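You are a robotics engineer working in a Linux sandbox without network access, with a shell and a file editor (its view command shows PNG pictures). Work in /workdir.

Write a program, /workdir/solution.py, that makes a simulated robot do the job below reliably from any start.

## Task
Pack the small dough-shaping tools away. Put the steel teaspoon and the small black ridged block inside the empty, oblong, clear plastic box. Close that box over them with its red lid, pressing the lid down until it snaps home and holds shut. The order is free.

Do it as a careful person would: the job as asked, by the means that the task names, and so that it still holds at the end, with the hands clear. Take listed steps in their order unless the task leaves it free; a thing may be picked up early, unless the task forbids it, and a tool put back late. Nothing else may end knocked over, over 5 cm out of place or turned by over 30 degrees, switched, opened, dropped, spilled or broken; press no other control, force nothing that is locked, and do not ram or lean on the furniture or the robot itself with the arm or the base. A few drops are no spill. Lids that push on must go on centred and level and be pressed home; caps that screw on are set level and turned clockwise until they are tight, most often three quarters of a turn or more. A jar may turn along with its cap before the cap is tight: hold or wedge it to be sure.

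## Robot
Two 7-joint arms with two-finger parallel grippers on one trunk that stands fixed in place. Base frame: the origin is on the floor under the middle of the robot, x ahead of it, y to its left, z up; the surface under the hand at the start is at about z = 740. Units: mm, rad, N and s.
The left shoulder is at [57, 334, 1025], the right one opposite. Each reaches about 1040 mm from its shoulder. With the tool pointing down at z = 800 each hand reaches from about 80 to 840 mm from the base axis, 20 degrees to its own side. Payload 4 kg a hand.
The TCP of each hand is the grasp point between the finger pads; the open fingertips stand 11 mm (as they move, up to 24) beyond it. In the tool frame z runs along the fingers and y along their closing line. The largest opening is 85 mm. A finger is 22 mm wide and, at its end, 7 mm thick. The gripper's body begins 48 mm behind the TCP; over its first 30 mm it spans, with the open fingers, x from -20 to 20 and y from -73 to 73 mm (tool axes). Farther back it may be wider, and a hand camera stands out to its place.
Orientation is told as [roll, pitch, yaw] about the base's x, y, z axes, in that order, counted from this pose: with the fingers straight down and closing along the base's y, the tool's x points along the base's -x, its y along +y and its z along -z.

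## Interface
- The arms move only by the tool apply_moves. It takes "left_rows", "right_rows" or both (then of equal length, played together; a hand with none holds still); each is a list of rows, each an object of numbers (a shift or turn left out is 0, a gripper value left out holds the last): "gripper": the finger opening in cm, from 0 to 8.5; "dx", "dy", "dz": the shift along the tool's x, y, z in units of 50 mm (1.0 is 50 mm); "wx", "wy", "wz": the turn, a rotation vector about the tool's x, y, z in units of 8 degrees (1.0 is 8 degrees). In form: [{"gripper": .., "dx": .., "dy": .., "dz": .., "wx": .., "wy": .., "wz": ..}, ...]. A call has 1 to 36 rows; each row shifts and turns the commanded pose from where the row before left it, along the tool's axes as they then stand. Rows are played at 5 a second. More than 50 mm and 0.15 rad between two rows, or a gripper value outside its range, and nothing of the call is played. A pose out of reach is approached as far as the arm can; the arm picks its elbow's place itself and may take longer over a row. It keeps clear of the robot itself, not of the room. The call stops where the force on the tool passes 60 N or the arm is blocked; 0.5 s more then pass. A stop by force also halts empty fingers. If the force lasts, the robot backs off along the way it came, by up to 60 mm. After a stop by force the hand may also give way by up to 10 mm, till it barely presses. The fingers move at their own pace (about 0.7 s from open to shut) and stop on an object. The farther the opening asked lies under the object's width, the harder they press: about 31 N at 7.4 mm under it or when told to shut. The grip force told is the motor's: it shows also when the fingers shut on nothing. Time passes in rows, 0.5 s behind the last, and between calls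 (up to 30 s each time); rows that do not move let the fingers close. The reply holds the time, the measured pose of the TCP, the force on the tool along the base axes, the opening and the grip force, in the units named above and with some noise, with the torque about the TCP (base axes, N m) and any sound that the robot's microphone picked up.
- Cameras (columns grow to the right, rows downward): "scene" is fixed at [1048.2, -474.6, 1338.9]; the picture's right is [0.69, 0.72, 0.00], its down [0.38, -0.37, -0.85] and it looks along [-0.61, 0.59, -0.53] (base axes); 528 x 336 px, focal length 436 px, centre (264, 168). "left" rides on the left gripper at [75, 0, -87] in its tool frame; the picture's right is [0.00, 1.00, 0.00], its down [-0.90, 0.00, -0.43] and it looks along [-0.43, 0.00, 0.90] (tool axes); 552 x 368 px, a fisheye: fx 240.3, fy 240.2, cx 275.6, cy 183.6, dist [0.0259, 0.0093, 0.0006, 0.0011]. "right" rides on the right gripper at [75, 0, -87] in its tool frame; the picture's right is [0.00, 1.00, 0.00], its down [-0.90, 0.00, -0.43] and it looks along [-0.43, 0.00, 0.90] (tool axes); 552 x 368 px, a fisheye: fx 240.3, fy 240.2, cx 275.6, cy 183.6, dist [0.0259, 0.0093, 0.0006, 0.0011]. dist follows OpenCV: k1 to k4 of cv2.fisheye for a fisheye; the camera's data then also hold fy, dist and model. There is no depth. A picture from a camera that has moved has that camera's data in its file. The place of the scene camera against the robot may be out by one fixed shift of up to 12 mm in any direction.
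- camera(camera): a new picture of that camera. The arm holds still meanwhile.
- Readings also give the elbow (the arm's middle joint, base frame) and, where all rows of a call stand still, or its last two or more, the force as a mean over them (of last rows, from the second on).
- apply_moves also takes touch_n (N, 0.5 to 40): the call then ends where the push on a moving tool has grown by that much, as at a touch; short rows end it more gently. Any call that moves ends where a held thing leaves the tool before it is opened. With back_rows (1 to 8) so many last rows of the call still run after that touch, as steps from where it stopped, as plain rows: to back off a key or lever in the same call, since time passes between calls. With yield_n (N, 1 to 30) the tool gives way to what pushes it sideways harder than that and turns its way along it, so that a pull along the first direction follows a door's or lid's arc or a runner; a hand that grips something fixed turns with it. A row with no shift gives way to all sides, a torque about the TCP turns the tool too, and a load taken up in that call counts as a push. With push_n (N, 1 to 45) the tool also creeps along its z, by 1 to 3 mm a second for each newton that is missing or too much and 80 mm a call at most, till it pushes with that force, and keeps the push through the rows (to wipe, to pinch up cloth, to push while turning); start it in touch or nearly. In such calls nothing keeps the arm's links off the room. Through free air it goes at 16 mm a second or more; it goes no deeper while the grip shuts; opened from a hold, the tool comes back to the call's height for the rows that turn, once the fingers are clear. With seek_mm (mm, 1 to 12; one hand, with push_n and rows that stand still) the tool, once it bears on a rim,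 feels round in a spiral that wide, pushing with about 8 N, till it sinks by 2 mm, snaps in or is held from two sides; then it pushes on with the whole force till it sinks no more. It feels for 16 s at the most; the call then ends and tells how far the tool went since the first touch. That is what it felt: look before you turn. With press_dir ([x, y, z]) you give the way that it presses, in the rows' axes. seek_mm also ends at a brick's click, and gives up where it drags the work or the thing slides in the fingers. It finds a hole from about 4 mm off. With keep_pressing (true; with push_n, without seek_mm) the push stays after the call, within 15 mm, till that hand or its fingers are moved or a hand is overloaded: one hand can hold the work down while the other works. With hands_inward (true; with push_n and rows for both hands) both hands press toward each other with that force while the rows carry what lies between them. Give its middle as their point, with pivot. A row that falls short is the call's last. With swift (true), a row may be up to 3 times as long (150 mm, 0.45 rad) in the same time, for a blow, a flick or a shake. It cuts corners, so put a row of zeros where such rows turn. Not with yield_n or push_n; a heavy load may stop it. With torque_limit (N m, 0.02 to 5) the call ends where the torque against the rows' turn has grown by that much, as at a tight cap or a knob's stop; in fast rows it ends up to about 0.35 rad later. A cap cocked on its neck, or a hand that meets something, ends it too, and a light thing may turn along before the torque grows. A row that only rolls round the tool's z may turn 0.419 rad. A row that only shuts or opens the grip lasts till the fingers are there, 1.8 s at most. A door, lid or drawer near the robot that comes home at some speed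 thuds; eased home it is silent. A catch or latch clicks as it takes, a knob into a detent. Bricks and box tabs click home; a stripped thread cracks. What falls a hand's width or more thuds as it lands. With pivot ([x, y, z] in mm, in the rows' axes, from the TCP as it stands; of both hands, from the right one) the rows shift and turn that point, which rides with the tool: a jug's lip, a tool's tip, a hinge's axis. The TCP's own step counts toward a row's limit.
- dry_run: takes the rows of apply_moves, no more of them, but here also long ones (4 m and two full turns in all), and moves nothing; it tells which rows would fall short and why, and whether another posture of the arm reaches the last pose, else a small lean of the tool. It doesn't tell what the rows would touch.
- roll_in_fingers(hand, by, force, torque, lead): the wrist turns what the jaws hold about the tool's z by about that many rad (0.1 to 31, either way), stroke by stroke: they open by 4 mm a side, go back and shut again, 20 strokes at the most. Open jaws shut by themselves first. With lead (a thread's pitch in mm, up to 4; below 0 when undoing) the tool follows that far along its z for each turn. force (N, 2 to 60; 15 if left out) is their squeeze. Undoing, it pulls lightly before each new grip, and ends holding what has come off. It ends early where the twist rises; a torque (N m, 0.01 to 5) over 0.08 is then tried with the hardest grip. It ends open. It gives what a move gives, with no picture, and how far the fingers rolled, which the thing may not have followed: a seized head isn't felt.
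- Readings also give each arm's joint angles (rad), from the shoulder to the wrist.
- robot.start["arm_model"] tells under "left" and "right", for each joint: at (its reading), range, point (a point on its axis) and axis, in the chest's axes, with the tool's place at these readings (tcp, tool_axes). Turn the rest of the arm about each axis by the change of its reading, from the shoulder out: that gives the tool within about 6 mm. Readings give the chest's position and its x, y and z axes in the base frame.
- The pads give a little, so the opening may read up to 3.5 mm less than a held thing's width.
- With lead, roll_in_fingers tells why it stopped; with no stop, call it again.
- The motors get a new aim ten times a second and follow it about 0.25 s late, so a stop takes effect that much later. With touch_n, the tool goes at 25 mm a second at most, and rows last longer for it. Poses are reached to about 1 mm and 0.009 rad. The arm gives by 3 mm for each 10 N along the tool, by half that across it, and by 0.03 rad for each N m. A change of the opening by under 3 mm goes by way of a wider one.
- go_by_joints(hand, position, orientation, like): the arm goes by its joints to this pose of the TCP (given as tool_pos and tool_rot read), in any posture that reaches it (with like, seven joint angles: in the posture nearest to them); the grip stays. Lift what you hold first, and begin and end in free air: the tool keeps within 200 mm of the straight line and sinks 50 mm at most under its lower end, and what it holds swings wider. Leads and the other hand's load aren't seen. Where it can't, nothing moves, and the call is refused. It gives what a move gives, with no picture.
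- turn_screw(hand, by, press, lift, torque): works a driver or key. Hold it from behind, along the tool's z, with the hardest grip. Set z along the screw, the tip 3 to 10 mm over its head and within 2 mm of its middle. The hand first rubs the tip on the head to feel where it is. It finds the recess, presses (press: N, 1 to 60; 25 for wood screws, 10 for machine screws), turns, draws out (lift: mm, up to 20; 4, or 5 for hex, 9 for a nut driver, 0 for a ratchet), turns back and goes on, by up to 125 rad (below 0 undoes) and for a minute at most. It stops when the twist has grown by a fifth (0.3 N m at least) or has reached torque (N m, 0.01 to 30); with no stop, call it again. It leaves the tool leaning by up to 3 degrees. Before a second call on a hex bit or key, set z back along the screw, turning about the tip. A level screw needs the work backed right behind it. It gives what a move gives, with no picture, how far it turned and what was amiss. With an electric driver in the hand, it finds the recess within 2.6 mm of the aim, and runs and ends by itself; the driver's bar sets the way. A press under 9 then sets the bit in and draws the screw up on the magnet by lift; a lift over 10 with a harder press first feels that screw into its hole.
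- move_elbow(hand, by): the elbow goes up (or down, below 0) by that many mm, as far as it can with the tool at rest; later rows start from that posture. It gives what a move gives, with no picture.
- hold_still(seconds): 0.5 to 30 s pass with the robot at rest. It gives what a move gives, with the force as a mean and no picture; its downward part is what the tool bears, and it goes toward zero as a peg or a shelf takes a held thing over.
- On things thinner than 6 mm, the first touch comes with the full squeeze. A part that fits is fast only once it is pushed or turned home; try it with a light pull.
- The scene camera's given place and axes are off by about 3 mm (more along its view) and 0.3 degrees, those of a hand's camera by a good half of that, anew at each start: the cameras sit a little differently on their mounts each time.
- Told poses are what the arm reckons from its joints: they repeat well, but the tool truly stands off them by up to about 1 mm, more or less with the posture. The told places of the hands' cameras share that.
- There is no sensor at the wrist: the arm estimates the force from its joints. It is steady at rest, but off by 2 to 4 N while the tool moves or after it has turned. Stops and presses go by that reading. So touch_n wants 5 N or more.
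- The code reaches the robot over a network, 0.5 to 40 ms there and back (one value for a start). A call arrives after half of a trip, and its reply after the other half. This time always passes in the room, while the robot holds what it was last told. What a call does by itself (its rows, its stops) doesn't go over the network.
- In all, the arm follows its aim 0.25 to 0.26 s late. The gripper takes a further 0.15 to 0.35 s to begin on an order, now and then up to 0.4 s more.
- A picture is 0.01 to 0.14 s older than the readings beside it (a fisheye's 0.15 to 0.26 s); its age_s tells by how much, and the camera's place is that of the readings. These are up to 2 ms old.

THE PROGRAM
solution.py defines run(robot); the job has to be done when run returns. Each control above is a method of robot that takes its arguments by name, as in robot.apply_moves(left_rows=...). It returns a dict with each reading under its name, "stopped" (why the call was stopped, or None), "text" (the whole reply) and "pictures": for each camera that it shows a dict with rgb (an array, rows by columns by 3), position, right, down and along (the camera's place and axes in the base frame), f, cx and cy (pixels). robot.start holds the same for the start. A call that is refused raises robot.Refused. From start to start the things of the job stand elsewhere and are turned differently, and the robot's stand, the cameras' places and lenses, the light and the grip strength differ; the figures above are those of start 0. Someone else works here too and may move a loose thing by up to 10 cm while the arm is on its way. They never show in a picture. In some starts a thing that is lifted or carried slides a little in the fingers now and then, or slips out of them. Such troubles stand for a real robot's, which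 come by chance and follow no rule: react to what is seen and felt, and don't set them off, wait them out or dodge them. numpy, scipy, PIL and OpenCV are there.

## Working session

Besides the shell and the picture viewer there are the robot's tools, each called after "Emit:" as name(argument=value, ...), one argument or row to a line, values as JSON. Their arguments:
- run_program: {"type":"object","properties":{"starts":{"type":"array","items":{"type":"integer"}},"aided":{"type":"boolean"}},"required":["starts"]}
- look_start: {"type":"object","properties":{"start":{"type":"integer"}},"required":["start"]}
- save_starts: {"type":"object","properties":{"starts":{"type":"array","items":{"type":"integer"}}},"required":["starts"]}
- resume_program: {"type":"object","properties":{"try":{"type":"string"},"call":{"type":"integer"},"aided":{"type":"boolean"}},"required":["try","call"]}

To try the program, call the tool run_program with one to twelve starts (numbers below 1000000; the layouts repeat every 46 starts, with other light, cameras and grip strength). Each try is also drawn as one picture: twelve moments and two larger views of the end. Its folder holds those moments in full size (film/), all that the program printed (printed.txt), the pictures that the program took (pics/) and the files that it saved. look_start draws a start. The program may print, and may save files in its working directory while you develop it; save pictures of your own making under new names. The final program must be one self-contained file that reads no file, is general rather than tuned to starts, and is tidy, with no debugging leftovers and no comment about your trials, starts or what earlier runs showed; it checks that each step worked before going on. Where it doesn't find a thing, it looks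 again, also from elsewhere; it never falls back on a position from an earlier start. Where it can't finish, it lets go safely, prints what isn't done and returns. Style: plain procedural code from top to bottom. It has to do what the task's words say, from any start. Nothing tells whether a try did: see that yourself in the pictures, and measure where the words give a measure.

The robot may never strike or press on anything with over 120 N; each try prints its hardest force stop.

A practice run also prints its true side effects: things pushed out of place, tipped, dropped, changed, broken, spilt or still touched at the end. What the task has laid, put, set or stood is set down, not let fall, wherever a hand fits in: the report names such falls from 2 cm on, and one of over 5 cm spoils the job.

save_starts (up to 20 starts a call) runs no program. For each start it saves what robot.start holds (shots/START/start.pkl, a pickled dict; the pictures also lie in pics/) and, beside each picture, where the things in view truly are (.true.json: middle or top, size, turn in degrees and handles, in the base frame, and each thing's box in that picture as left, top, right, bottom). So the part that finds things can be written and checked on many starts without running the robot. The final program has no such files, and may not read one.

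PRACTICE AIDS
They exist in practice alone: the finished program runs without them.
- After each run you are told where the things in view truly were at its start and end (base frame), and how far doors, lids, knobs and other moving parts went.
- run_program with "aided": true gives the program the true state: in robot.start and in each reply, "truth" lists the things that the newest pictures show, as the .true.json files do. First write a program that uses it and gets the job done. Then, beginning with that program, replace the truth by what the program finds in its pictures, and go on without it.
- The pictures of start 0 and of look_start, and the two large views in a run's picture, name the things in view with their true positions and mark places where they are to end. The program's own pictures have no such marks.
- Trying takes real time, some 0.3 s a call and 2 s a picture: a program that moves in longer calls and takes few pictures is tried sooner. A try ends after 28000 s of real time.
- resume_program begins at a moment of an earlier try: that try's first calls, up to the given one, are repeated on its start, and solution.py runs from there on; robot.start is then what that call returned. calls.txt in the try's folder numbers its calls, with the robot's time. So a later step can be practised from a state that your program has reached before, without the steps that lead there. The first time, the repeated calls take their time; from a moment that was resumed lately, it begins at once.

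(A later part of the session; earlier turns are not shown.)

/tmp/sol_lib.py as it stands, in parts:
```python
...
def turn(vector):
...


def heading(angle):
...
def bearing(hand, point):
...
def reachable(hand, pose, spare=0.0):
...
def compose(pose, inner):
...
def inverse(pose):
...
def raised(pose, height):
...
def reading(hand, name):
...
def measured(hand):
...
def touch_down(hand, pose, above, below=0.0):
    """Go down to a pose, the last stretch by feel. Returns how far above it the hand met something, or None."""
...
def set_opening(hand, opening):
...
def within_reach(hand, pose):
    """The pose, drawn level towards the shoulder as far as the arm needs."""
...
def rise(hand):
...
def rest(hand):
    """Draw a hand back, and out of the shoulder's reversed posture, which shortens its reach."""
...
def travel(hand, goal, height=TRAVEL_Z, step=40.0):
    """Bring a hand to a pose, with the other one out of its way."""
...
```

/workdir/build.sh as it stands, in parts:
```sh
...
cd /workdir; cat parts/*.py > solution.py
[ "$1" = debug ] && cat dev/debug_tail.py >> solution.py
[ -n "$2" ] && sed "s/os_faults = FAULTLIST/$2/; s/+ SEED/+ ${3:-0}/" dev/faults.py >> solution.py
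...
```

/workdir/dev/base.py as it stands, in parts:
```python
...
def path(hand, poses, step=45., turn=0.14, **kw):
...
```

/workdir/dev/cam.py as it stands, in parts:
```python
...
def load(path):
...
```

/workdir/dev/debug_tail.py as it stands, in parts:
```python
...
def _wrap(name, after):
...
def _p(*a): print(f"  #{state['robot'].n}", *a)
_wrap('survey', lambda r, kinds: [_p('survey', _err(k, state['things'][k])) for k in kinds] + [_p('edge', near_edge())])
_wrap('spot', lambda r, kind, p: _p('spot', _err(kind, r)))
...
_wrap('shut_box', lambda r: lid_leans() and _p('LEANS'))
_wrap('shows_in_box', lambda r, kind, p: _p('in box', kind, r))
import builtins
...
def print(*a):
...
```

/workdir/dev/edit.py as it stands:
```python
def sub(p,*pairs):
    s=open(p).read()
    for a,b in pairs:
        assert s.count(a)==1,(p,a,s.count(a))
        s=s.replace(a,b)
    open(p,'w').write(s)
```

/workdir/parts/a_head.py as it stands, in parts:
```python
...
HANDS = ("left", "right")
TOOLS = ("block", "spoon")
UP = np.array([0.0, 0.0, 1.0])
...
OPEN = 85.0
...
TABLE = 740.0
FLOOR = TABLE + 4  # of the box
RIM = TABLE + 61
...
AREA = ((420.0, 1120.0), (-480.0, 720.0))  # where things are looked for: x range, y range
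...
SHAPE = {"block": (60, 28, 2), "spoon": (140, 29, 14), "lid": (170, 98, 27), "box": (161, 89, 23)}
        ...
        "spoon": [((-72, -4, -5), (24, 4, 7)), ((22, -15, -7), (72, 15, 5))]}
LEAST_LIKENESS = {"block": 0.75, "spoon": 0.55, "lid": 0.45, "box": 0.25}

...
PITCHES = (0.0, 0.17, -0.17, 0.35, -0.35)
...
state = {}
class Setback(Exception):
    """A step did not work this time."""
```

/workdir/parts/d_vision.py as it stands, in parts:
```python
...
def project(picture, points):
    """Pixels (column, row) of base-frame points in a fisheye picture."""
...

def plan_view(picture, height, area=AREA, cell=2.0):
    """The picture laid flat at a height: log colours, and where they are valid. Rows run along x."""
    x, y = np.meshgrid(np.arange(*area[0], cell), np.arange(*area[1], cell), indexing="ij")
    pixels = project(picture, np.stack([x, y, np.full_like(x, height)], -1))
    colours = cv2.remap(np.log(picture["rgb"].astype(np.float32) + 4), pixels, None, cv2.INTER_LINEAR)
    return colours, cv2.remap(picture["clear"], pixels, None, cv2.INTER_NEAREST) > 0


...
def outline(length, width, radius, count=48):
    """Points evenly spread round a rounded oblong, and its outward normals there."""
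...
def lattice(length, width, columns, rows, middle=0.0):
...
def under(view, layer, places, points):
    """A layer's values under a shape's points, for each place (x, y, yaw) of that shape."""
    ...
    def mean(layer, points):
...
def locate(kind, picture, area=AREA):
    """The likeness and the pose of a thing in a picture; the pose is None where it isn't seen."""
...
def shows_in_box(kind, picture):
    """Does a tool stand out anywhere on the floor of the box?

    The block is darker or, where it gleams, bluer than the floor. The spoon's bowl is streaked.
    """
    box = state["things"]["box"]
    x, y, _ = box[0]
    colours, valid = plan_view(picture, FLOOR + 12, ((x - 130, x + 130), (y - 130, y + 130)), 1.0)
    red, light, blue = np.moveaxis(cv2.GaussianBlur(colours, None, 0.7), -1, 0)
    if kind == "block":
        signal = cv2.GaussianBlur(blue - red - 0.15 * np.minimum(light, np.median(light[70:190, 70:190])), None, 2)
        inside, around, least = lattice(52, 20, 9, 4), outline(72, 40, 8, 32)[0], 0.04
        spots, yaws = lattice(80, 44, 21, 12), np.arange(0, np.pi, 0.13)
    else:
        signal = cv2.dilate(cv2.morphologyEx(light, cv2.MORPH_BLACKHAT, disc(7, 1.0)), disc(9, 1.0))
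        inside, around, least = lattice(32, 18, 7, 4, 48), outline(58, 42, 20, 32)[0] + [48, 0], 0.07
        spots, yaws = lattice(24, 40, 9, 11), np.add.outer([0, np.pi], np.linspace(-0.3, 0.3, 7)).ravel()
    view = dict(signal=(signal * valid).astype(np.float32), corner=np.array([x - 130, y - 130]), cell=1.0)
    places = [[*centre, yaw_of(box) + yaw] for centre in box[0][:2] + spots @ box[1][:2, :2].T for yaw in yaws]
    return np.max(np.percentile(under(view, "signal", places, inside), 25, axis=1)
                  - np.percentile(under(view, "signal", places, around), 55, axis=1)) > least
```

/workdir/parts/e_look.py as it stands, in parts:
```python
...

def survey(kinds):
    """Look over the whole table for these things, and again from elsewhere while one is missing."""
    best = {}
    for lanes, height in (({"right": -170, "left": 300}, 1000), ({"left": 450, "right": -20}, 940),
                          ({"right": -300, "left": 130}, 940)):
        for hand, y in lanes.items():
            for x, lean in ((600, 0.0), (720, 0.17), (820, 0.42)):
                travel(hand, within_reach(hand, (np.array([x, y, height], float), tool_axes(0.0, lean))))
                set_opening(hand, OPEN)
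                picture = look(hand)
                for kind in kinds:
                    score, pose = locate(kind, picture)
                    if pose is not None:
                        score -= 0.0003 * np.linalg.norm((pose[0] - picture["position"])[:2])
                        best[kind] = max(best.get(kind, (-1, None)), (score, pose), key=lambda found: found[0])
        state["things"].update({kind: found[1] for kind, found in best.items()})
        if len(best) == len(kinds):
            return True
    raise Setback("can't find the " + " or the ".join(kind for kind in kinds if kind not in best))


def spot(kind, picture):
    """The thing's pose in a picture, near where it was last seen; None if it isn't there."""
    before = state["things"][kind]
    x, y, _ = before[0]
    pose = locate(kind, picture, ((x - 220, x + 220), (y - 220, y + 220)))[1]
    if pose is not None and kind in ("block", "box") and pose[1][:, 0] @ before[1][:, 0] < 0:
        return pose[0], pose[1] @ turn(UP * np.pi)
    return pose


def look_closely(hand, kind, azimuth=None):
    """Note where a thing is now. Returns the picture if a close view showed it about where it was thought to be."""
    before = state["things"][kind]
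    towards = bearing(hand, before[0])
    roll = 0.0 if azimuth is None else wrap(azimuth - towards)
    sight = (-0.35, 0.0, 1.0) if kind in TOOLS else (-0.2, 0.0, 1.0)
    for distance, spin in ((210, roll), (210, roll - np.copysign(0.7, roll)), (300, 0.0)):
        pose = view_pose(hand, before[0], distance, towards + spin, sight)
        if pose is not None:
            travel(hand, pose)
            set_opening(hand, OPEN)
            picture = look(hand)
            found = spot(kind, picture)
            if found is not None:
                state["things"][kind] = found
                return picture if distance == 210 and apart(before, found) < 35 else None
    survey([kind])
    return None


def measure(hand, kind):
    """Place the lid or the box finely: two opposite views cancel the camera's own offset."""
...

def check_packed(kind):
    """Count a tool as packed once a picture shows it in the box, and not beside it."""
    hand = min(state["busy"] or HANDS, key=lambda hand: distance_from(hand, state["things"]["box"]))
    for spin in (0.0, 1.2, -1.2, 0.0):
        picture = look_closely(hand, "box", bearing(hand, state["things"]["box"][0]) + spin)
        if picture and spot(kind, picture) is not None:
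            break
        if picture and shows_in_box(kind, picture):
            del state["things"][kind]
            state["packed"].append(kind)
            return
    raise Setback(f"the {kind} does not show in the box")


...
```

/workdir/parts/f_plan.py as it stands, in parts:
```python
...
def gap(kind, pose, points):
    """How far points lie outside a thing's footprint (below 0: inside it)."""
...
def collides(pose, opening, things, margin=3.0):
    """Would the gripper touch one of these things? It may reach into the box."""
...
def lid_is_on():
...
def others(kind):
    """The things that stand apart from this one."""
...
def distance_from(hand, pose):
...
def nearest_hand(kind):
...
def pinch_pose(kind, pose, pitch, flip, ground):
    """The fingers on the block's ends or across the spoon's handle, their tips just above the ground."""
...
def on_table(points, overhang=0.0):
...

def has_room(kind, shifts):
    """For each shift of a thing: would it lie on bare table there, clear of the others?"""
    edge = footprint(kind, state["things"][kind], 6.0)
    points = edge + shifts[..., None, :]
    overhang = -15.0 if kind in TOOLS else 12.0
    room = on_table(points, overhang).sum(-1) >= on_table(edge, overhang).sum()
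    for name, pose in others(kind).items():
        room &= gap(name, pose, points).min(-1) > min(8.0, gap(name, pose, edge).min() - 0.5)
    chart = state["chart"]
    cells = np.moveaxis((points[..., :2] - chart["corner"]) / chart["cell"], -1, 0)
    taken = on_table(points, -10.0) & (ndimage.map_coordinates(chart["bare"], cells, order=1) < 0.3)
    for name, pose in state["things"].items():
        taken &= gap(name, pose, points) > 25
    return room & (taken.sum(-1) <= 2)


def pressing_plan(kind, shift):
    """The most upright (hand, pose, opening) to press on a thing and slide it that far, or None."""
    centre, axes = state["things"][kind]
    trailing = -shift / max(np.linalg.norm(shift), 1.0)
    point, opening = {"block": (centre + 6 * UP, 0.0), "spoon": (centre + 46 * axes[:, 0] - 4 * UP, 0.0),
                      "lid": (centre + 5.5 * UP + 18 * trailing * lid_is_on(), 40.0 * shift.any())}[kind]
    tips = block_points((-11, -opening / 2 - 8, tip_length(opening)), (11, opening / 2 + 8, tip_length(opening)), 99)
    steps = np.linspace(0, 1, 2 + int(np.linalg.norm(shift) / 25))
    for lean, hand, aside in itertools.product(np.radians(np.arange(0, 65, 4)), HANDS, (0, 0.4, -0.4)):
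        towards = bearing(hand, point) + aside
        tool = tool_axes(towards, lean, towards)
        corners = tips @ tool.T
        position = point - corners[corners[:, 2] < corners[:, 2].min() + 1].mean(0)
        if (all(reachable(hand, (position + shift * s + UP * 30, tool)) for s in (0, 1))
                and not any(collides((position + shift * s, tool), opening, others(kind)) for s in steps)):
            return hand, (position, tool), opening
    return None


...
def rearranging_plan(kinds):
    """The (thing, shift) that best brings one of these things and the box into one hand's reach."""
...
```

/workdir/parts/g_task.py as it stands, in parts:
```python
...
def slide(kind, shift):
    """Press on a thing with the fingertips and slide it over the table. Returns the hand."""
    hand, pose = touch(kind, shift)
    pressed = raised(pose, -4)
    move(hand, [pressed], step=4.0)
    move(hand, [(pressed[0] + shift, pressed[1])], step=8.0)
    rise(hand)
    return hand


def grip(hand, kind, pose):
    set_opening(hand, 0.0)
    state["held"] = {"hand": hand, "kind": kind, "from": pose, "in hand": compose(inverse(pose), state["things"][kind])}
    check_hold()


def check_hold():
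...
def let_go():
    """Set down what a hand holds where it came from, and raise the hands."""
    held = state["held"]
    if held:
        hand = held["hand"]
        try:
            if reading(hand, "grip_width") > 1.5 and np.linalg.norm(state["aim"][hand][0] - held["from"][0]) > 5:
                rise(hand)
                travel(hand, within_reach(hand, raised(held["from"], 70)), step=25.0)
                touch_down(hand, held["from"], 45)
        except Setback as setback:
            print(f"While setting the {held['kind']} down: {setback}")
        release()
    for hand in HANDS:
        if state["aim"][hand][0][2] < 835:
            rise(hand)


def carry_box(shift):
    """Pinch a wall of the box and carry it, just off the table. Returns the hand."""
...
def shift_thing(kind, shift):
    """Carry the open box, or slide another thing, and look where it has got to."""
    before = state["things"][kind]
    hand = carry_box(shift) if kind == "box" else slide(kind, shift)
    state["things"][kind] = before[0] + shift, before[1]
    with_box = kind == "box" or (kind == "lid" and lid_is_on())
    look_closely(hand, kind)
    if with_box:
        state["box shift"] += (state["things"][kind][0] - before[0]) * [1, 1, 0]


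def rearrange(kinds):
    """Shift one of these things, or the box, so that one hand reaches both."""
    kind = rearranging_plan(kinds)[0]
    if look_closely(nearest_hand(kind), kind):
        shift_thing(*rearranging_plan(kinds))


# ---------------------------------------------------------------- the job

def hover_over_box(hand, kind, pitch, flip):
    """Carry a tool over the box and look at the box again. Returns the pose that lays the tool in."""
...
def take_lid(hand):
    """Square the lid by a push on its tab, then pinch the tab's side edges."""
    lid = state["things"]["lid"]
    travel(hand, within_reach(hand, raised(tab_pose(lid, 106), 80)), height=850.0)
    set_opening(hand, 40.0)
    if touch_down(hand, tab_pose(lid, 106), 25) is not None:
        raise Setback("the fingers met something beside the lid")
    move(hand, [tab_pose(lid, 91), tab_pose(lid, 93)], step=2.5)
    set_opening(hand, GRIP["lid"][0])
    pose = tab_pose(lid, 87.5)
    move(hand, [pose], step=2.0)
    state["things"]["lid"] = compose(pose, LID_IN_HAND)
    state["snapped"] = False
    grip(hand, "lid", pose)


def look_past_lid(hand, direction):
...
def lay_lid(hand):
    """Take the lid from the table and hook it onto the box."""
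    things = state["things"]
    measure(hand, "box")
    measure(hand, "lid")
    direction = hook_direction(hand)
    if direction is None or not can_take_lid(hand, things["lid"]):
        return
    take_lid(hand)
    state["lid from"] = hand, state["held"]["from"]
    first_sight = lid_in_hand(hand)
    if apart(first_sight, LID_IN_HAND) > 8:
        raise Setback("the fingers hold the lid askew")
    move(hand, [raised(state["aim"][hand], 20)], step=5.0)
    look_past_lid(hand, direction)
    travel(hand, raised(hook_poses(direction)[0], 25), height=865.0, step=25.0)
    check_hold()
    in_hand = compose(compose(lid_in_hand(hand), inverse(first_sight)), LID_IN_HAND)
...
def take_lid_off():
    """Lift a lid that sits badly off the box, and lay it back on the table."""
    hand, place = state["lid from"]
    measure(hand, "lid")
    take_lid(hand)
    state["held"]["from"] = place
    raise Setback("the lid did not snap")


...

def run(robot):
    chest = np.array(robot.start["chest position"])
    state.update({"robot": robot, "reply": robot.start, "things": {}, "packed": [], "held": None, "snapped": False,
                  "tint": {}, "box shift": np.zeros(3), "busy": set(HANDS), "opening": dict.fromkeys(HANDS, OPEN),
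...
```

```bash
cd /workdir && python - <<'EOF'
import sys; sys.path.insert(0,'dev')
from edit import sub
sub('parts/a_head.py',('{"block": 0.75, "spoon": 0.55,','{"block": 0.76, "spoon": 0.62,'))
sub('parts/d_vision.py',
('''def plan_view(picture, height, area=AREA, cell=2.0):
    """The picture laid flat at a height: log colours, and where they are valid. Rows run along x."""
    x, y = np.meshgrid(np.arange(*area[0], cell), np.arange(*area[1], cell), indexing="ij")
    pixels = project(picture, np.stack([x, y, np.full_like(x, height)], -1))
    colours = cv2.remap(np.log(picture["rgb"].astype(np.float32) + 4), pixels, None, cv2.INTER_LINEAR)
    return colours, cv2.remap(picture["clear"], pixels, None, cv2.INTER_NEAREST) > 0
''','''def colours_at(picture, points):
    """The log colours at a grid of points, and where they are valid."""
    pixels = project(picture, points)
    colours = cv2.remap(np.log(picture["rgb"].astype(np.float32) + 4), pixels, None, cv2.INTER_LINEAR)
    return colours, cv2.remap(picture["clear"], pixels, None, cv2.INTER_NEAREST) > 0


def area_round(pose, reach):
    return [(middle - reach, middle + reach) for middle in pose[0][:2]]


def plan_view(picture, height, area=AREA, cell=2.0):
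    """The picture laid flat at a height. Rows run along x."""
    x, y = np.meshgrid(np.arange(*area[0], cell), np.arange(*area[1], cell), indexing="ij")
    return colours_at(picture, np.stack([x, y, np.full_like(x, height)], -1))
'''),
('''    x, y, _ = box[0]
    colours, valid = plan_view(picture, FLOOR + 12, ((x - 130, x + 130), (y - 130, y + 130)), 1.0)
''','''    colours, valid = plan_view(picture, FLOOR + 12, area_round(box, 130), 1.0)
'''),
('corner=np.array([x - 130, y - 130]), cell=1.0)','corner=box[0][:2] - 130, cell=1.0)'),
('''                  - np.percentile(under(view, "signal", places, around), 55, axis=1)) > least
''','''                  - np.percentile(under(view, "signal", places, around), 55, axis=1)) > least


def rim_band():
    """Rings of points just inside the box's rim, the outermost first."""
    centre, axes = state["things"]["box"]
    points, normals = outline(*SHAPE["box"], 220)
    return centre + (points - np.arange(5, 17)[:, None, None] * normals) @ axes[:, :2].T


def rim_breaks(picture):
    """All round the box: how plainly something lies across the even band inside its rim."""
    colours, valid = colours_at(picture, rim_band())
    odd = colours - ndimage.median_filter(colours, (1, 45, 1), mode="wrap")
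    odd = (np.abs(odd.mean(-1)) + 2 * np.abs(odd[..., 0] - odd[..., 2])) * valid
    across = ndimage.maximum_filter1d(odd, 5, mode="wrap").min(0)
    return ndimage.maximum_filter1d(across, 5, mode="wrap")
'''))
s=open('parts/e_look.py').read()
s=s[:s.index('\n\ndef check_packed')]
open('parts/e_look.py','w').write(s)
sub('parts/e_look.py',
('''def survey(kinds):
    """Look over the whole table for these things, and again from elsewhere while one is missing."""''',
'''def survey(kinds, area=AREA):
    """Look over the whole table for these things, and again from elsewhere while one is missing."""'''),
('score, pose = locate(kind, picture)\n','score, pose = locate(kind, picture, area)\n'),
('''        if len(best) == len(kinds):
            return True
''','''        if len(best) == len(kinds):
            return
'''),
('''    x, y, _ = before[0]
    pose = locate(kind, picture, ((x - 220, x + 220), (y - 220, y + 220)))[1]
''','''    pose = locate(kind, picture, area_round(before, 220))[1]
'''),
('''    survey([kind])
    return None
''','''    raise Setback(f"the {kind} is out of sight")
'''))
sub('parts/f_plan.py',
('''def has_room(kind, shifts):''','''def seen_bare(points):
    chart = state["chart"]
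    cells = np.moveaxis((points[..., :2] - chart["corner"]) / chart["cell"], -1, 0)
    return ndimage.map_coordinates(chart["bare"], cells, order=1) > 0.3


def has_room(kind, shifts):'''),
('''    chart = state["chart"]
    cells = np.moveaxis((points[..., :2] - chart["corner"]) / chart["cell"], -1, 0)
    taken = on_table(points, -10.0) & (ndimage.map_coordinates(chart["bare"], cells, order=1) < 0.3)
''','''    taken = on_table(points, -10.0) & ~seen_bare(points)
'''),
('''def pressing_plan(kind, shift):''','''def free_place(hand):
    """The pose nearest the box in which this hand can lay the spoon down, whichever end it holds; or None."""
    offsets = sorted(lattice(600, 600, 31, 31), key=np.linalg.norm)
    for offset, yaw in itertools.product(offsets, np.arange(4) * np.pi / 2):
        place = state["things"]["box"][0] + [*offset, 0], turn(UP * yaw)
        points = place[0] + lattice(270, 50, 28, 3) @ place[1][:, :2].T
        pose = pinch_pose("spoon", place, 0.0, 0, TABLE)
        if (reachable(hand, raised(pose, 80)) and on_table(points).all() and seen_bare(points).mean() > 0.95
                and all(gap(name, other, points).min() > 50 for name, other in others("spoon").items())):
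            return pose
    return None


def rim_plan(place, ground, opening):
    """The most upright (hand, pose, pose to lay it down) to pinch the spoon at the box's rim, or None."""
    for pitch, hand, flip in itertools.product(PITCHES, HANDS, (0, 1)):
        pose = pinch_pose("spoon", place, pitch, flip, ground)
        if reachable(hand, raised(pose, 30)) and not collides(pose, opening, others("spoon"), 1.0):
            home = free_place(hand)
            if home is not None:
                return hand, pose, home
    return None


def pressing_plan(kind, shift):'''))
sub('parts/g_task.py',
('''def grip(hand, kind, pose):
    set_opening(hand, 0.0)
    state["held"] = {"hand": hand, "kind": kind, "from": pose, "in hand": compose(inverse(pose), state["things"][kind])}
    check_hold()
''','''def grip(hand, kind, home):
    """Shut the fingers on a thing. After a setback it is set down again, with the hand at `home`."""
    set_opening(hand, 0.0)
    in_hand = compose(inverse(state["aim"][hand]), state["things"][kind])
    state["held"] = {"hand": hand, "kind": kind, "home": home, "in hand": in_hand}
'''),
('''    grip(hand, kind, pose)


def release''','''    grip(hand, kind, pose)
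    check_hold()


def release'''),
('''    """Set down what a hand holds where it came from, and raise the hands."""
    held = state["held"]
    if held:
        hand = held["hand"]
        try:
            if reading(hand, "grip_width") > 1.5 and np.linalg.norm(state["aim"][hand][0] - held["from"][0]) > 5:
                rise(hand)
                travel(hand, within_reach(hand, raised(held["from"], 70)), step=25.0)
                touch_down(hand, held["from"], 45)
''','''    """Set down what a hand holds, and raise the hands."""
    held = state["held"]
    if held:
        hand, home = held["hand"], held["home"]
        try:
            if reading(hand, "grip_width") > 0.5 and np.linalg.norm(state["aim"][hand][0] - home[0]) > 5:
                rise(hand)
                travel(hand, within_reach(hand, raised(home, 70)), step=25.0)
                touch_down(hand, home, 45)
'''),
('''    hand = carry_box(shift) if kind == "box" else slide(kind, shift)
    state["things"][kind] = before[0] + shift, before[1]
    with_box = kind == "box" or (kind == "lid" and lid_is_on())
    look_closely(hand, kind)
    if with_box:
        state["box shift"] += (state["things"][kind][0] - before[0]) * [1, 1, 0]
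''','''    hand = carry_box(shift) if kind == "box" else slide(kind, shift)
    state["things"][kind] = before[0] + shift, before[1]
    with_box = kind == "box" or (kind == "lid" and lid_is_on())
    try:
        look_closely(hand, kind)
    finally:
        if with_box:
            state["box shift"] += (state["things"][kind][0] - before[0]) * [1, 1, 0]
'''),
('''# ---------------------------------------------------------------- the job

''','''def lift_off_rim(crossing):
    """Pinch the spoon where it crosses the box's rim, or else just inside. True once it lies on the table."""
    centre, axes = state["things"]["box"]
    inward = centre + axes[:, 0] * np.clip((crossing - centre) @ axes[:, 0], -35, 35) - crossing
    yaw = np.arctan2(inward[1], inward[0])
    for inset, ground, opening in ((0, RIM, 70.0), (25, RIM - 26, 36.0)):
        state["things"]["spoon"] = crossing + inset * heading(yaw), turn(UP * yaw)
        plan = rim_plan(state["things"]["spoon"], ground, opening)
        if plan is None:
            continue
        hand, pose, home = plan
        travel(hand, within_reach(hand, raised(pose, 60)))
        set_opening(hand, opening)
        touch_down(hand, pose, 30)
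        grip(hand, "spoon", home)
        caught = reading(hand, "grip_width") > 0.5
        if caught:
            travel(hand, within_reach(hand, raised(home, 160)), height=930.0, step=25.0)
            touch_down(hand, home, 80)
        release()
        rise(hand)
        if caught:
            return True
    return False


# ---------------------------------------------------------------- the job

def find_at_box(kind):
    """Look for a tool in the box, beside it and on its rim. True if it turns up; inside, it counts as packed."""
    things = state["things"]
    hand = min(state["busy"] or HANDS, key=lambda hand: distance_from(hand, things["box"]))
    inside, breaks = False, []
    for spin in (0.0, 1.2, -1.2, 0.0):
        picture = look_closely(hand, "box", bearing(hand, things["box"][0]) + spin)
        if picture is None:
            continue
        beside = spot(kind, picture)
        if beside is not None:
            things[kind] = beside
            return True
        inside = inside or shows_in_box(kind, picture)
        breaks.append(rim_breaks(picture))
        if inside and (kind == "block" or np.min(breaks, axis=0).max() < 0.2):
            break
    else:
        if kind == "spoon" and breaks:
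            lasting = ndimage.uniform_filter1d(np.min(breaks, axis=0), 7, mode="wrap")
            if lasting.max() > 0.09 and lift_off_rim(rim_band()[0, lasting.argmax()]):
                return True
    if inside:
        del things[kind]
        state["packed"].append(kind)
    return inside


def take_stock():
    """Find the things at first, and later whatever may have moved."""
    things = state["things"]
    unknown = [kind for kind in SHAPE if kind not in things and kind not in state["packed"]]
    if unknown:
        survey(unknown)
        return
    for kind in ("lid", "box", *TOOLS):
        if kind in state["packed"] or (kind == "box" and lid_is_on()):
            continue
        try:
            look_closely(nearest_hand(kind), kind)
        except Setback:
            by_the_box = kind in TOOLS and gap("box", things["box"], things[kind][0]) < 150
            if not (by_the_box and find_at_box(kind)):
                survey([kind], area_round(things[kind], 350))


'''),
('''    rise(hand)
    check_packed(kind)
''','''    rise(hand)
    find_at_box(kind)
    if kind not in state["packed"]:
        raise Setback(f"the {kind} does not lie in the box")
'''),
('''    grip(hand, "lid", pose)
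''','''    grip(hand, "lid", pose)
    check_hold()
'''),
('state["lid from"] = hand, state["held"]["from"]','state["lid home"] = hand, state["held"]["home"]'),
('''    hand, place = state["lid from"]
    measure(hand, "lid")
    take_lid(hand)
    state["held"]["from"] = place
''','''    hand, home = state["lid home"]
    measure(hand, "lid")
    take_lid(hand)
    state["held"]["home"] = home
'''))
s=open('parts/g_task.py').read()
s=s[:s.index('def run(robot):')]+'''def persist(name, step):
    """Go through the rounds of a step, taking stock after each setback. True once the step is done."""
    setbacks = 0
    for _ in range(25):
        try:
            if state["unsure"]:
                take_stock()
                state["unsure"] = False
            if step():
                return True
        except (Setback, state["robot"].Refused) as setback:
            print(f"While {name}: {setback}")
            let_go()
            state["unsure"] = True
            setbacks += 1
            if setbacks == 10:
                break
    return False


def put_hands_away():
    for hand in list(state["busy"]):
        rest(hand)
    return True


def run(robot):
    chest = np.array(robot.start["chest position"])
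    state.update({"robot": robot, "reply": robot.start, "things": {}, "unsure": True, "tint": {},
                  "packed": [], "held": None, "snapped": False, "box shift": np.zeros(3),
                  "busy": set(HANDS), "opening": dict.fromkeys(HANDS, OPEN),
                  "shoulder": {hand: chest + robot.start["arm_model"][hand]["point"][1] for hand in HANDS}})
    state["aim"] = {hand: measured(hand) for hand in HANDS}
    to_do = {"putting the spoon and the block in the box": pack_tools,
             "shutting the box": shut_box,
             "sliding the box back": return_box}
    for name, step in list(to_do.items()):
        if not persist(name, step):
            print("Not done:", "; ".join(to_do))
            break
        del to_do[name]
    state["unsure"] = False
    persist("drawing the hands back", put_hands_away)
'''
s=s.replace('''        shift_thing(*rearranging_plan(kinds))


def lift''','''        shift_thing(*rearranging_plan(kinds))


def lift''')
open('parts/g_task.py','w').write(s)
sub('dev/debug_tail.py',("_wrap('survey', lambda r, kinds:","_wrap('survey', lambda r, kinds, *a:"),
("_wrap('shows_in_box',","_wrap('rim_breaks', lambda r, p: _p('rim breaks %.2f at %d' % (r.max(), r.argmax())))\n_wrap('rim_plan', lambda r, *a: _p('rim plan', a[0][0], a[1:], r and (r[0], r[1][0], r[2][0])))\n_wrap('release', lambda r: _p('released', [measured(h)[0] for h in state['busy']]))\n_wrap('shows_in_box',"))
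EOF
cat > dev/resume.sh <<'EOF'
#!/bin/bash
# dev/resume.sh RUN_startK CALL "['block']" : debug build that resumes with the things as last logged before that call
cd /workdir; ./build.sh debug
python - "$@" >> solution.py <<'PY'
import sys,json
runs,packed=eval(sys.argv[1]),sys.argv[2]
print(f'''

_stock0 = take_stock
def take_stock():
    if not state['things']:
        state['packed'] = list({packed}); state['opening'] = dict.fromkeys(HANDS)
        survey(['box', 'lid'])
        for k in TOOLS:
            if k not in state['packed']: state['things'][k] = np.r_[state['things']['box'][0][:2], 747.], np.eye(3)
    return _stock0()
''')
PY
EOF
dev/resume.sh 0 "['block']"; sed -n 38,46p runs/031_start97/calls.txt; cat runs/031_start97/printed.txt | head -3; awk 'length>120' parts/*.py
```

```text
1413 solution.py
38 76.0 s apply_moves
39 77.3 s apply_moves
40 78.8 s apply_moves
41 81.5 s apply_moves
42 82.6 s apply_moves
43 83.9 s apply_moves
44 85.2 s apply_moves
45 88.5 s apply_moves
46 90.9 s apply_moves
FAULT #40 drop spoon rim at gap -27
While putting the spoon and the block in the box: the left hand stopped short: the held thing left the tool (injected)
While putting the spoon and the block in the box: the fingertips missed the spoon
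```

Emit:
resume_program(
  try="031_start97",
  call=44,
  aided=true,
)

```text
start 97: the program ran to its end; ended at 233 s after 86 calls; force stops 0; side effects: none; picture: runs/035_start97/film.png
truly, at the start (base frame, mm): teaspoon middle [730.0, 276.0, 747.0], turned 23.0 degrees; food box top [735.0, 80.0, 744.0], turned -153.0 degrees; small ridged block middle [587.0, 250.0, 746.0], turned -8.0 degrees; food box middle [735.0, 80.0, 770.0], turned -153.0 degrees; lid middle [730.0, -220.0, 753.0], turned -90.0 degrees
truly, at the end (base frame, mm): food box top [739.0, 84.0, 744.0], turned -152.0 degrees; small ridged block middle [746.0, 78.0, 750.0], turned 14.0 degrees; food box middle [739.0, 84.0, 770.0], turned -152.0 degrees; lid middle [739.0, 84.0, 799.0], turned 28.0 degrees
END clock 232.7 calls 86 cpu 16
```

```bash
cd /workdir && cut -c1-190 $(ls -d runs/* | tail -1)/trace.txt
```

```text
  #16 survey box at [737.7  88.2 801. ] yaw 28 err [2.7 7.2] -0.1 truez 770.0 tilt 0
  #16 survey lid at [ 730.9 -221.   753. ] yaw -90 err [ 0.9 -1. ] -0.1 truez 753.0 tilt 3
  #16 edge 556.0
  #19 spot lid at [ 729.6 -221.4  753. ] yaw -90 err [-0.4 -1.4] -0.0 truez 753.0 tilt 3
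  #22 spot box at [736.8  83.9 801. ] yaw 28 err [1.8 2.9] 0.4 truez 770.0 tilt 0
  #24 spot spoon None (true [715.0, 89.0, 777.0])
  #26 spot spoon None (true [715.0, 89.0, 777.0])
  #28 spot spoon None (true [715.0, 89.0, 777.0])
  #30 spot box at [736.1  83.4 801. ] yaw 28 err [1.1 2.4] 0.4 truez 770.0 tilt 0
  #30 spot spoon None (true [715.0, 89.0, 777.0])
  #30 in box spoon True
  #30 rim breaks 0.65 at 89
  #32 spot box at [733.4  84.3 801. ] yaw 28 err [-1.6  3.3] 0.2 truez 770.0 tilt 0
  #32 spot spoon None (true [715.0, 89.0, 777.0])
  #32 rim breaks 0.57 at 91
  #34 spot box at [736.8  81.4 801. ] yaw 29 err [1.8 0.4] 0.6 truez 770.0 tilt 0
  #34 spot spoon None (true [715.0, 89.0, 777.0])
  #34 rim breaks 0.67 at 90
  #36 spot box at [736.3  83.4 801. ] yaw 28 err [1.3 2.4] 0.3 truez 770.0 tilt 0
  #36 spot spoon None (true [715.0, 89.0, 777.0])
  #36 rim breaks 0.61 at 90
  #36 rim plan [664.6  57.3 801. ] (801.0, 70.0) ('left', array([664.6,  57.3, 826.9]), array([736.3, 243.4, 765.9]))
  #40 touch_down None z 826.7 w 70.5
  #41 grip left spoon 0.0
  #42 released [array([664.2,  58.1, 827.4])]
  #43 rim plan [689.  63. 801.] (775.0, 36.0) None
  #46 spot box at [733.1  79.9 801. ] yaw 28 err [ 0.1 -0.1] 0.0 truez 770.0 tilt 0
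  #48 spot box at [733.3  80.1 801. ] yaw 28 err [0.3 0.1] 0.1 truez 770.0 tilt 0
  #48 MEASURE right box at [733.2  80.  801. ] yaw 28 err [0.2 0. ] 0.1 truez 770.0 tilt 0
  #50 spot lid at [ 730.1 -220.5  753. ] yaw -90 err [ 0.1 -0.5] -0.1 truez 753.0 tilt 3
  #52 spot lid at [ 729.9 -220.5  753. ] yaw -90 err [-0.1 -0.5] -0.1 truez 753.0 tilt 3
  #52 MEASURE right lid at [ 730.  -220.5  753. ] yaw -90 err [-0.  -0.5] -0.1 truez 753.0 tilt 3
  #56 touch_down None z 767.4 w 40.0
  #60 grip right lid 50.0
  #61 in hand [92.   0.9  8.3] [-0.2  0.8  0.2] F [ 0.4 -1.1 -1.2] dz -1.4 lid z 752.7 lid at [ 729.1 -224.8  752.7] yaw -90 err [-0.9  0.2] -0.3 truez 753.0 tilt 3
  #64 spot box at [733.7  78.9 801. ] yaw 28 err [ 0.7 -1.1] 0.2 truez 770.0 tilt 0
  #66 in hand [92.5  1.1  8.4] [0.8 0.8 0.4] F [ 0.2  0.2 -3.6] dz -1.2 lid z 888.5 lid at [705.5  64.5 888.5] yaw 28 err [-0.5 -1.5] -0.2 truez 890.0 tilt 22
      #71 t=207.9 right stop=row 3 (right hand): TOUCH [] F=[2.6, 0.0, 0.0] w=50.0
  #71 touch_down -4.723044392639963 z 807.7 w 50.0
  #72 released [array([656.4,  39.4, 807.6])]
  #78 spot lid at [740.6  86.4 801. ] yaw 28 err [1.6 3.4] 0.3 truez 801.0 tilt 0
      #82 t=225.9 left stop=row 8 (left hand): TOUCH [] F=[0.6, 0.7, 2.8] w=0.0
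  #82 touch_down -1.5313896831310103 z 830.5 w 0.0
  #82 touch lid left lean 8
      #84 t=227.9 left stop= ['heard: snap'] F=[-4.2, 2.3, 16.3] w=0.0
END clock 232.7 calls 86 cpu 16
```

```bash
cd /workdir && python dev/show_c.py box 130 035_97:36 035_97:46 035_97:48 035_97:64; python - <<'EOF'
import json
L=json.load(open('/workdir/runs/035_start97/log.json'))
for e in L[-10:]: print(e['n'],{k:(v['centre'],v['yaw'],v['tilt']) for k,v in e['truth'].items() if k in('food box','teaspoon','small ridged block')})
print(L[-1]['truth']['teaspoon'])
EOF
```

```text
34 {'teaspoon': ([715.0, 89.0, 777.0], 30.0, 29), 'small ridged block': ([740.0, 78.0, 750.0], 20.0, 0), 'food box': ([735.0, 81.0, 770.0], -152.0, 0)}
36 {'teaspoon': ([715.0, 89.0, 777.0], 30.0, 29), 'small ridged block': ([740.0, 78.0, 750.0], 20.0, 0), 'food box': ([735.0, 81.0, 770.0], -152.0, 0)}
46 {'teaspoon': ([728.0, 90.0, 757.0], 28.0, 8), 'small ridged block': ([740.0, 75.0, 750.0], 15.0, 0), 'food box': ([733.0, 80.0, 770.0], -152.0, 0)}
48 {'teaspoon': ([728.0, 90.0, 757.0], 28.0, 8), 'small ridged block': ([740.0, 75.0, 750.0], 15.0, 0), 'food box': ([733.0, 80.0, 770.0], -152.0, 0)}
50 {'teaspoon': ([728.0, 90.0, 757.0], 28.0, 8), 'small ridged block': ([740.0, 75.0, 750.0], 15.0, 0), 'food box': ([733.0, 80.0, 770.0], -152.0, 0)}
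52 {'teaspoon': ([728.0, 90.0, 757.0], 28.0, 8), 'small ridged block': ([740.0, 75.0, 750.0], 15.0, 0), 'food box': ([733.0, 80.0, 770.0], -152.0, 0)}
61 {'teaspoon': ([728.0, 90.0, 757.0], 28.0, 8), 'small ridged block': ([740.0, 75.0, 750.0], 15.0, 0), 'food box': ([733.0, 80.0, 770.0], -152.0, 0)}
64 {'teaspoon': ([728.0, 90.0, 757.0], 28.0, 8), 'small ridged block': ([740.0, 75.0, 750.0], 15.0, 0), 'food box': ([733.0, 80.0, 770.0], -152.0, 0)}
66 {'teaspoon': ([728.0, 90.0, 757.0], 28.0, 8), 'small ridged block': ([740.0, 75.0, 750.0], 15.0, 0), 'food box': ([733.0, 80.0, 770.0], -152.0, 0)}
78 {'teaspoon': ([735.0, 93.0, 757.0], 28.0, 7), 'small ridged block': ([746.0, 78.0, 750.0], 14.0, 0), 'food box': ([740.0, 84.0, 770.0], -152.0, 0)}
{'name': 'teaspoon', 'centre': [735.0, 93.0, 757.0], 'size': [140.0, 29.0, 14.0], 'yaw': 28.0, 'tilt': 7, 'foot_top_z': [741.0, 772.0], 'handles': [[718.0, 84.0, 759.0]]}
```

View /tmp/m.png

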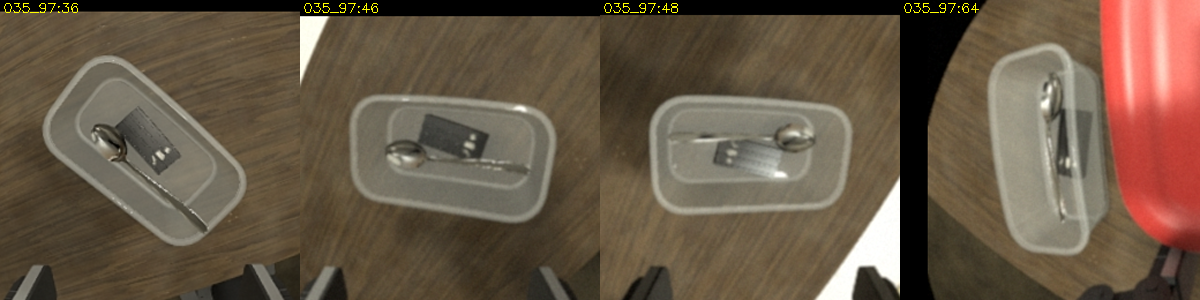

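```bash
cd /workdir && python - <<'EOF'
import sys,re; sys.path.insert(0,'dev')
from edit import sub
s=open('parts/f_plan.py').read()
a=s.index('def rim_plan'); b=s.index('def pressing_plan')
s=s[:a]+'''def rim_plan(crossing, deep):
    """The most upright (hand, pose, opening) to pinch the spoon over the rim or, deep, just inside it; or None."""
    centre, axes = state["things"]["box"]
    inward = centre + axes[:, 0] * np.clip((crossing - centre) @ axes[:, 0], -35, 35) - crossing
    yaw = np.arctan2(inward[1], inward[0])
    insets, ground, opening = ((14, 20, 26), RIM - 19, 36.0) if deep else ((0,), RIM, 70.0)
    for inset, pitch, hand, flip in itertools.product(insets, PITCHES, HANDS, (0, 1)):
        pose = pinch_pose("spoon", (crossing + inset * heading(yaw), turn(UP * yaw)), pitch, flip, ground)
        if (reachable(hand, raised(pose, 30)) and not collides(pose, opening, others("spoon"), 1.0)
                and free_place(hand) is not None):
            return hand, pose, opening
    return None


'''+s[b:]
open('parts/f_plan.py','w').write(s)
s=open('parts/g_task.py').read()
a=s.index('def lift_off_rim'); b=s.index('# ---------------------------------------------------------------- the job')
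s=s[:a]+'''def lift_off_rim(crossing):
    """Pinch at the spoon where it crosses the box's rim and, if that catches it, lay it on the table."""
    plan = rim_plan(crossing, deep=state["rim tries"] % 2 == 1)
    state["rim tries"] += 1
    if plan is None:
        return
    hand, pose, opening = plan
    travel(hand, within_reach(hand, raised(pose, 60)))
    set_opening(hand, opening)
    touch_down(hand, pose, 30)
    home = free_place(hand)
    state["things"]["spoon"] = pose
    grip(hand, "spoon", home)
    if reading(hand, "grip_width") > 0.5:
        travel(hand, within_reach(hand, raised(home, 160)), height=930.0, step=25.0)
        touch_down(hand, home, 80)
    release()


'''+s[b:]
open('parts/g_task.py','w').write(s)
sub('parts/g_task.py',('''        if kind == "spoon" and breaks:
            lasting = ndimage.uniform_filter1d(np.min(breaks, axis=0), 7, mode="wrap")
            if lasting.max() > 0.09 and lift_off_rim(rim_band()[0, lasting.argmax()]):
                return True
''','''        if kind == "spoon" and breaks and state["rim tries"] < 4:
            lasting = ndimage.uniform_filter1d(np.min(breaks, axis=0), 7, mode="wrap")
            if lasting.max() > 0.09:
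                lift_off_rim(rim_band()[0, lasting.argmax()])
                raise Setback("the spoon has caught on the rim")
'''),('"snapped": False, "box shift"','"rim tries": 0, "snapped": False, "box shift"'),
('''        if state["aim"][hand][0][2] < 835:''','''        if state["aim"][hand][0][2] < 840:'''))
sub('dev/debug_tail.py',("_wrap('rim_plan', lambda r, *a: _p('rim plan', a[0][0], a[1:], r and (r[0], r[1][0], r[2][0])))","_wrap('rim_plan', lambda r, c, deep: _p('rim plan', c, deep, r and (r[0], r[1][0])))"))
EOF
dev/resume.sh 0 "['block']"
```

```text
1410 solution.py
```

Emit:
resume_program(
  try="031_start99",
  call=44,
  aided=true,
)

```text
start 99: the program ran to its end; ended at 336 s after 148 calls; force stops 0; side effects: none; picture: runs/036_start99/film.png
truly, at the start (base frame, mm): teaspoon middle [617.0, 229.0, 747.0], turned -143.0 degrees; food box top [650.0, -41.0, 744.0], turned 119.0 degrees; small ridged block middle [762.0, 125.0, 746.0], turned -136.0 degrees; food box middle [650.0, -41.0, 770.0], turned 119.0 degrees; lid middle [680.0, -270.0, 753.0], turned -90.0 degrees
truly, at the end (base frame, mm): teaspoon middle [652.0, -47.0, 757.0], turned 119.0 degrees; food box top [653.0, -47.0, 744.0], turned 120.0 degrees; small ridged block middle [655.0, -51.0, 750.0], turned -60.0 degrees; food box middle [653.0, -47.0, 770.0], turned 120.0 degrees; lid middle [653.0, -47.0, 801.0], turned -60.0 degrees
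While putting the spoon and the block in the box: the spoon has caught on the rim
While shutting the box: the fingers met something beside the lid
END clock 335.5 calls 148 cpu 21
```

Emit:
resume_program(
  try="031_start100",
  call=44,
  aided=true,
)

```text
start 100: the program ran to its end; ended at 296 s after 127 calls; force stops 0; side effects: none; picture: runs/037_start100/film.png
truly, at the start (base frame, mm): teaspoon middle [808.0, 209.0, 747.0], turned 165.0 degrees; food box top [582.0, 253.0, 744.0], turned -48.0 degrees; small ridged block middle [709.0, 438.0, 746.0], turned -141.0 degrees; food box middle [582.0, 253.0, 770.0], turned -48.0 degrees
truly, at the end (base frame, mm): teaspoon middle [587.0, 246.0, 760.0], turned -51.0 degrees; food box top [587.0, 248.0, 744.0], turned -48.0 degrees; small ridged block middle [587.0, 249.0, 750.0], turned -48.0 degrees; food box middle [587.0, 248.0, 770.0], turned -48.0 degrees; lid middle [587.0, 248.0, 799.0], turned -48.0 degrees
While putting the spoon and the block in the box: the spoon has caught on the rim
END clock 296.4 calls 127 cpu 20
```

Emit:
resume_program(
  try="031_start110",
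  call=66,
  aided=true,
)

```text
start 110: the program ran to its end; ended at 251 s after 76 calls; force stops 0; side effects: none; picture: runs/038_start110/film.png
truly, at the start (base frame, mm): teaspoon middle [828.0, 80.0, 747.0], turned 166.0 degrees; food box top [708.0, -54.0, 744.0], turned 14.0 degrees; small ridged block middle [634.0, 69.0, 746.0], turned 160.0 degrees; food box middle [708.0, -54.0, 770.0], turned 14.0 degrees; lid middle [730.0, -270.0, 753.0], turned -90.0 degrees
truly, at the end (base frame, mm): teaspoon middle [718.0, -48.0, 757.0], turned -174.0 degrees; food box top [718.0, -53.0, 744.0], turned 14.0 degrees; small ridged block middle [718.0, -64.0, 750.0], turned -155.0 degrees; food box middle [718.0, -53.0, 770.0], turned 14.0 degrees; lid middle [718.0, -53.0, 799.0], turned 14.0 degrees
END clock 251.2 calls 76 cpu 14
```

Emit:
resume_program(
  try="031_start112",
  call=103,
  aided=true,
)

```text
start 112: the program ran to its end; ended at 377 s after 115 calls; force stops 0; side effects: none; picture: runs/039_start112/film.png
truly, at the start (base frame, mm): teaspoon middle [751.0, 420.0, 747.0], turned 163.0 degrees; food box top [692.0, 14.0, 744.0], turned 108.0 degrees; small ridged block middle [701.0, 279.0, 746.0], turned 153.0 degrees; food box middle [692.0, 14.0, 770.0], turned 108.0 degrees
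truly, at the end (base frame, mm): food box top [690.0, 19.0, 744.0], turned 109.0 degrees; food box middle [690.0, 19.0, 770.0], turned 109.0 degrees
While putting the spoon and the block in the box: the spoon has caught on the rim
END clock 377.3 calls 115 cpu 18
```

Emit:
resume_program(
  try="031_start113",
  call=83,
  aided=true,
)

```text
start 113: the program ran to its end; ended at 345 s after 123 calls; force stops 0; side effects: none; picture: runs/040_start113/film.png
truly, at the start (base frame, mm): teaspoon middle [653.0, 341.0, 747.0], turned 18.0 degrees; food box top [581.0, 190.0, 744.0], turned -83.0 degrees; small ridged block middle [800.0, 251.0, 746.0], turned 36.0 degrees; food box middle [581.0, 190.0, 770.0], turned -83.0 degrees; lid middle [680.0, -170.0, 753.0], turned -90.0 degrees
truly, at the end (base frame, mm): teaspoon middle [606.0, 107.0, 761.0], turned 96.0 degrees; food box middle [605.0, 107.0, 770.0], turned -83.0 degrees; lid middle [605.0, 107.0, 799.0], turned 97.0 degrees
#41 t=211.2 left stop=row 1 (left hand): the held thing left the tool [] F=[1.5, 1.3, -1.3] w=0.0
While putting the spoon and the block in the box: the spoon has caught on the rim
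END clock 345.1 calls 123 cpu 20
```

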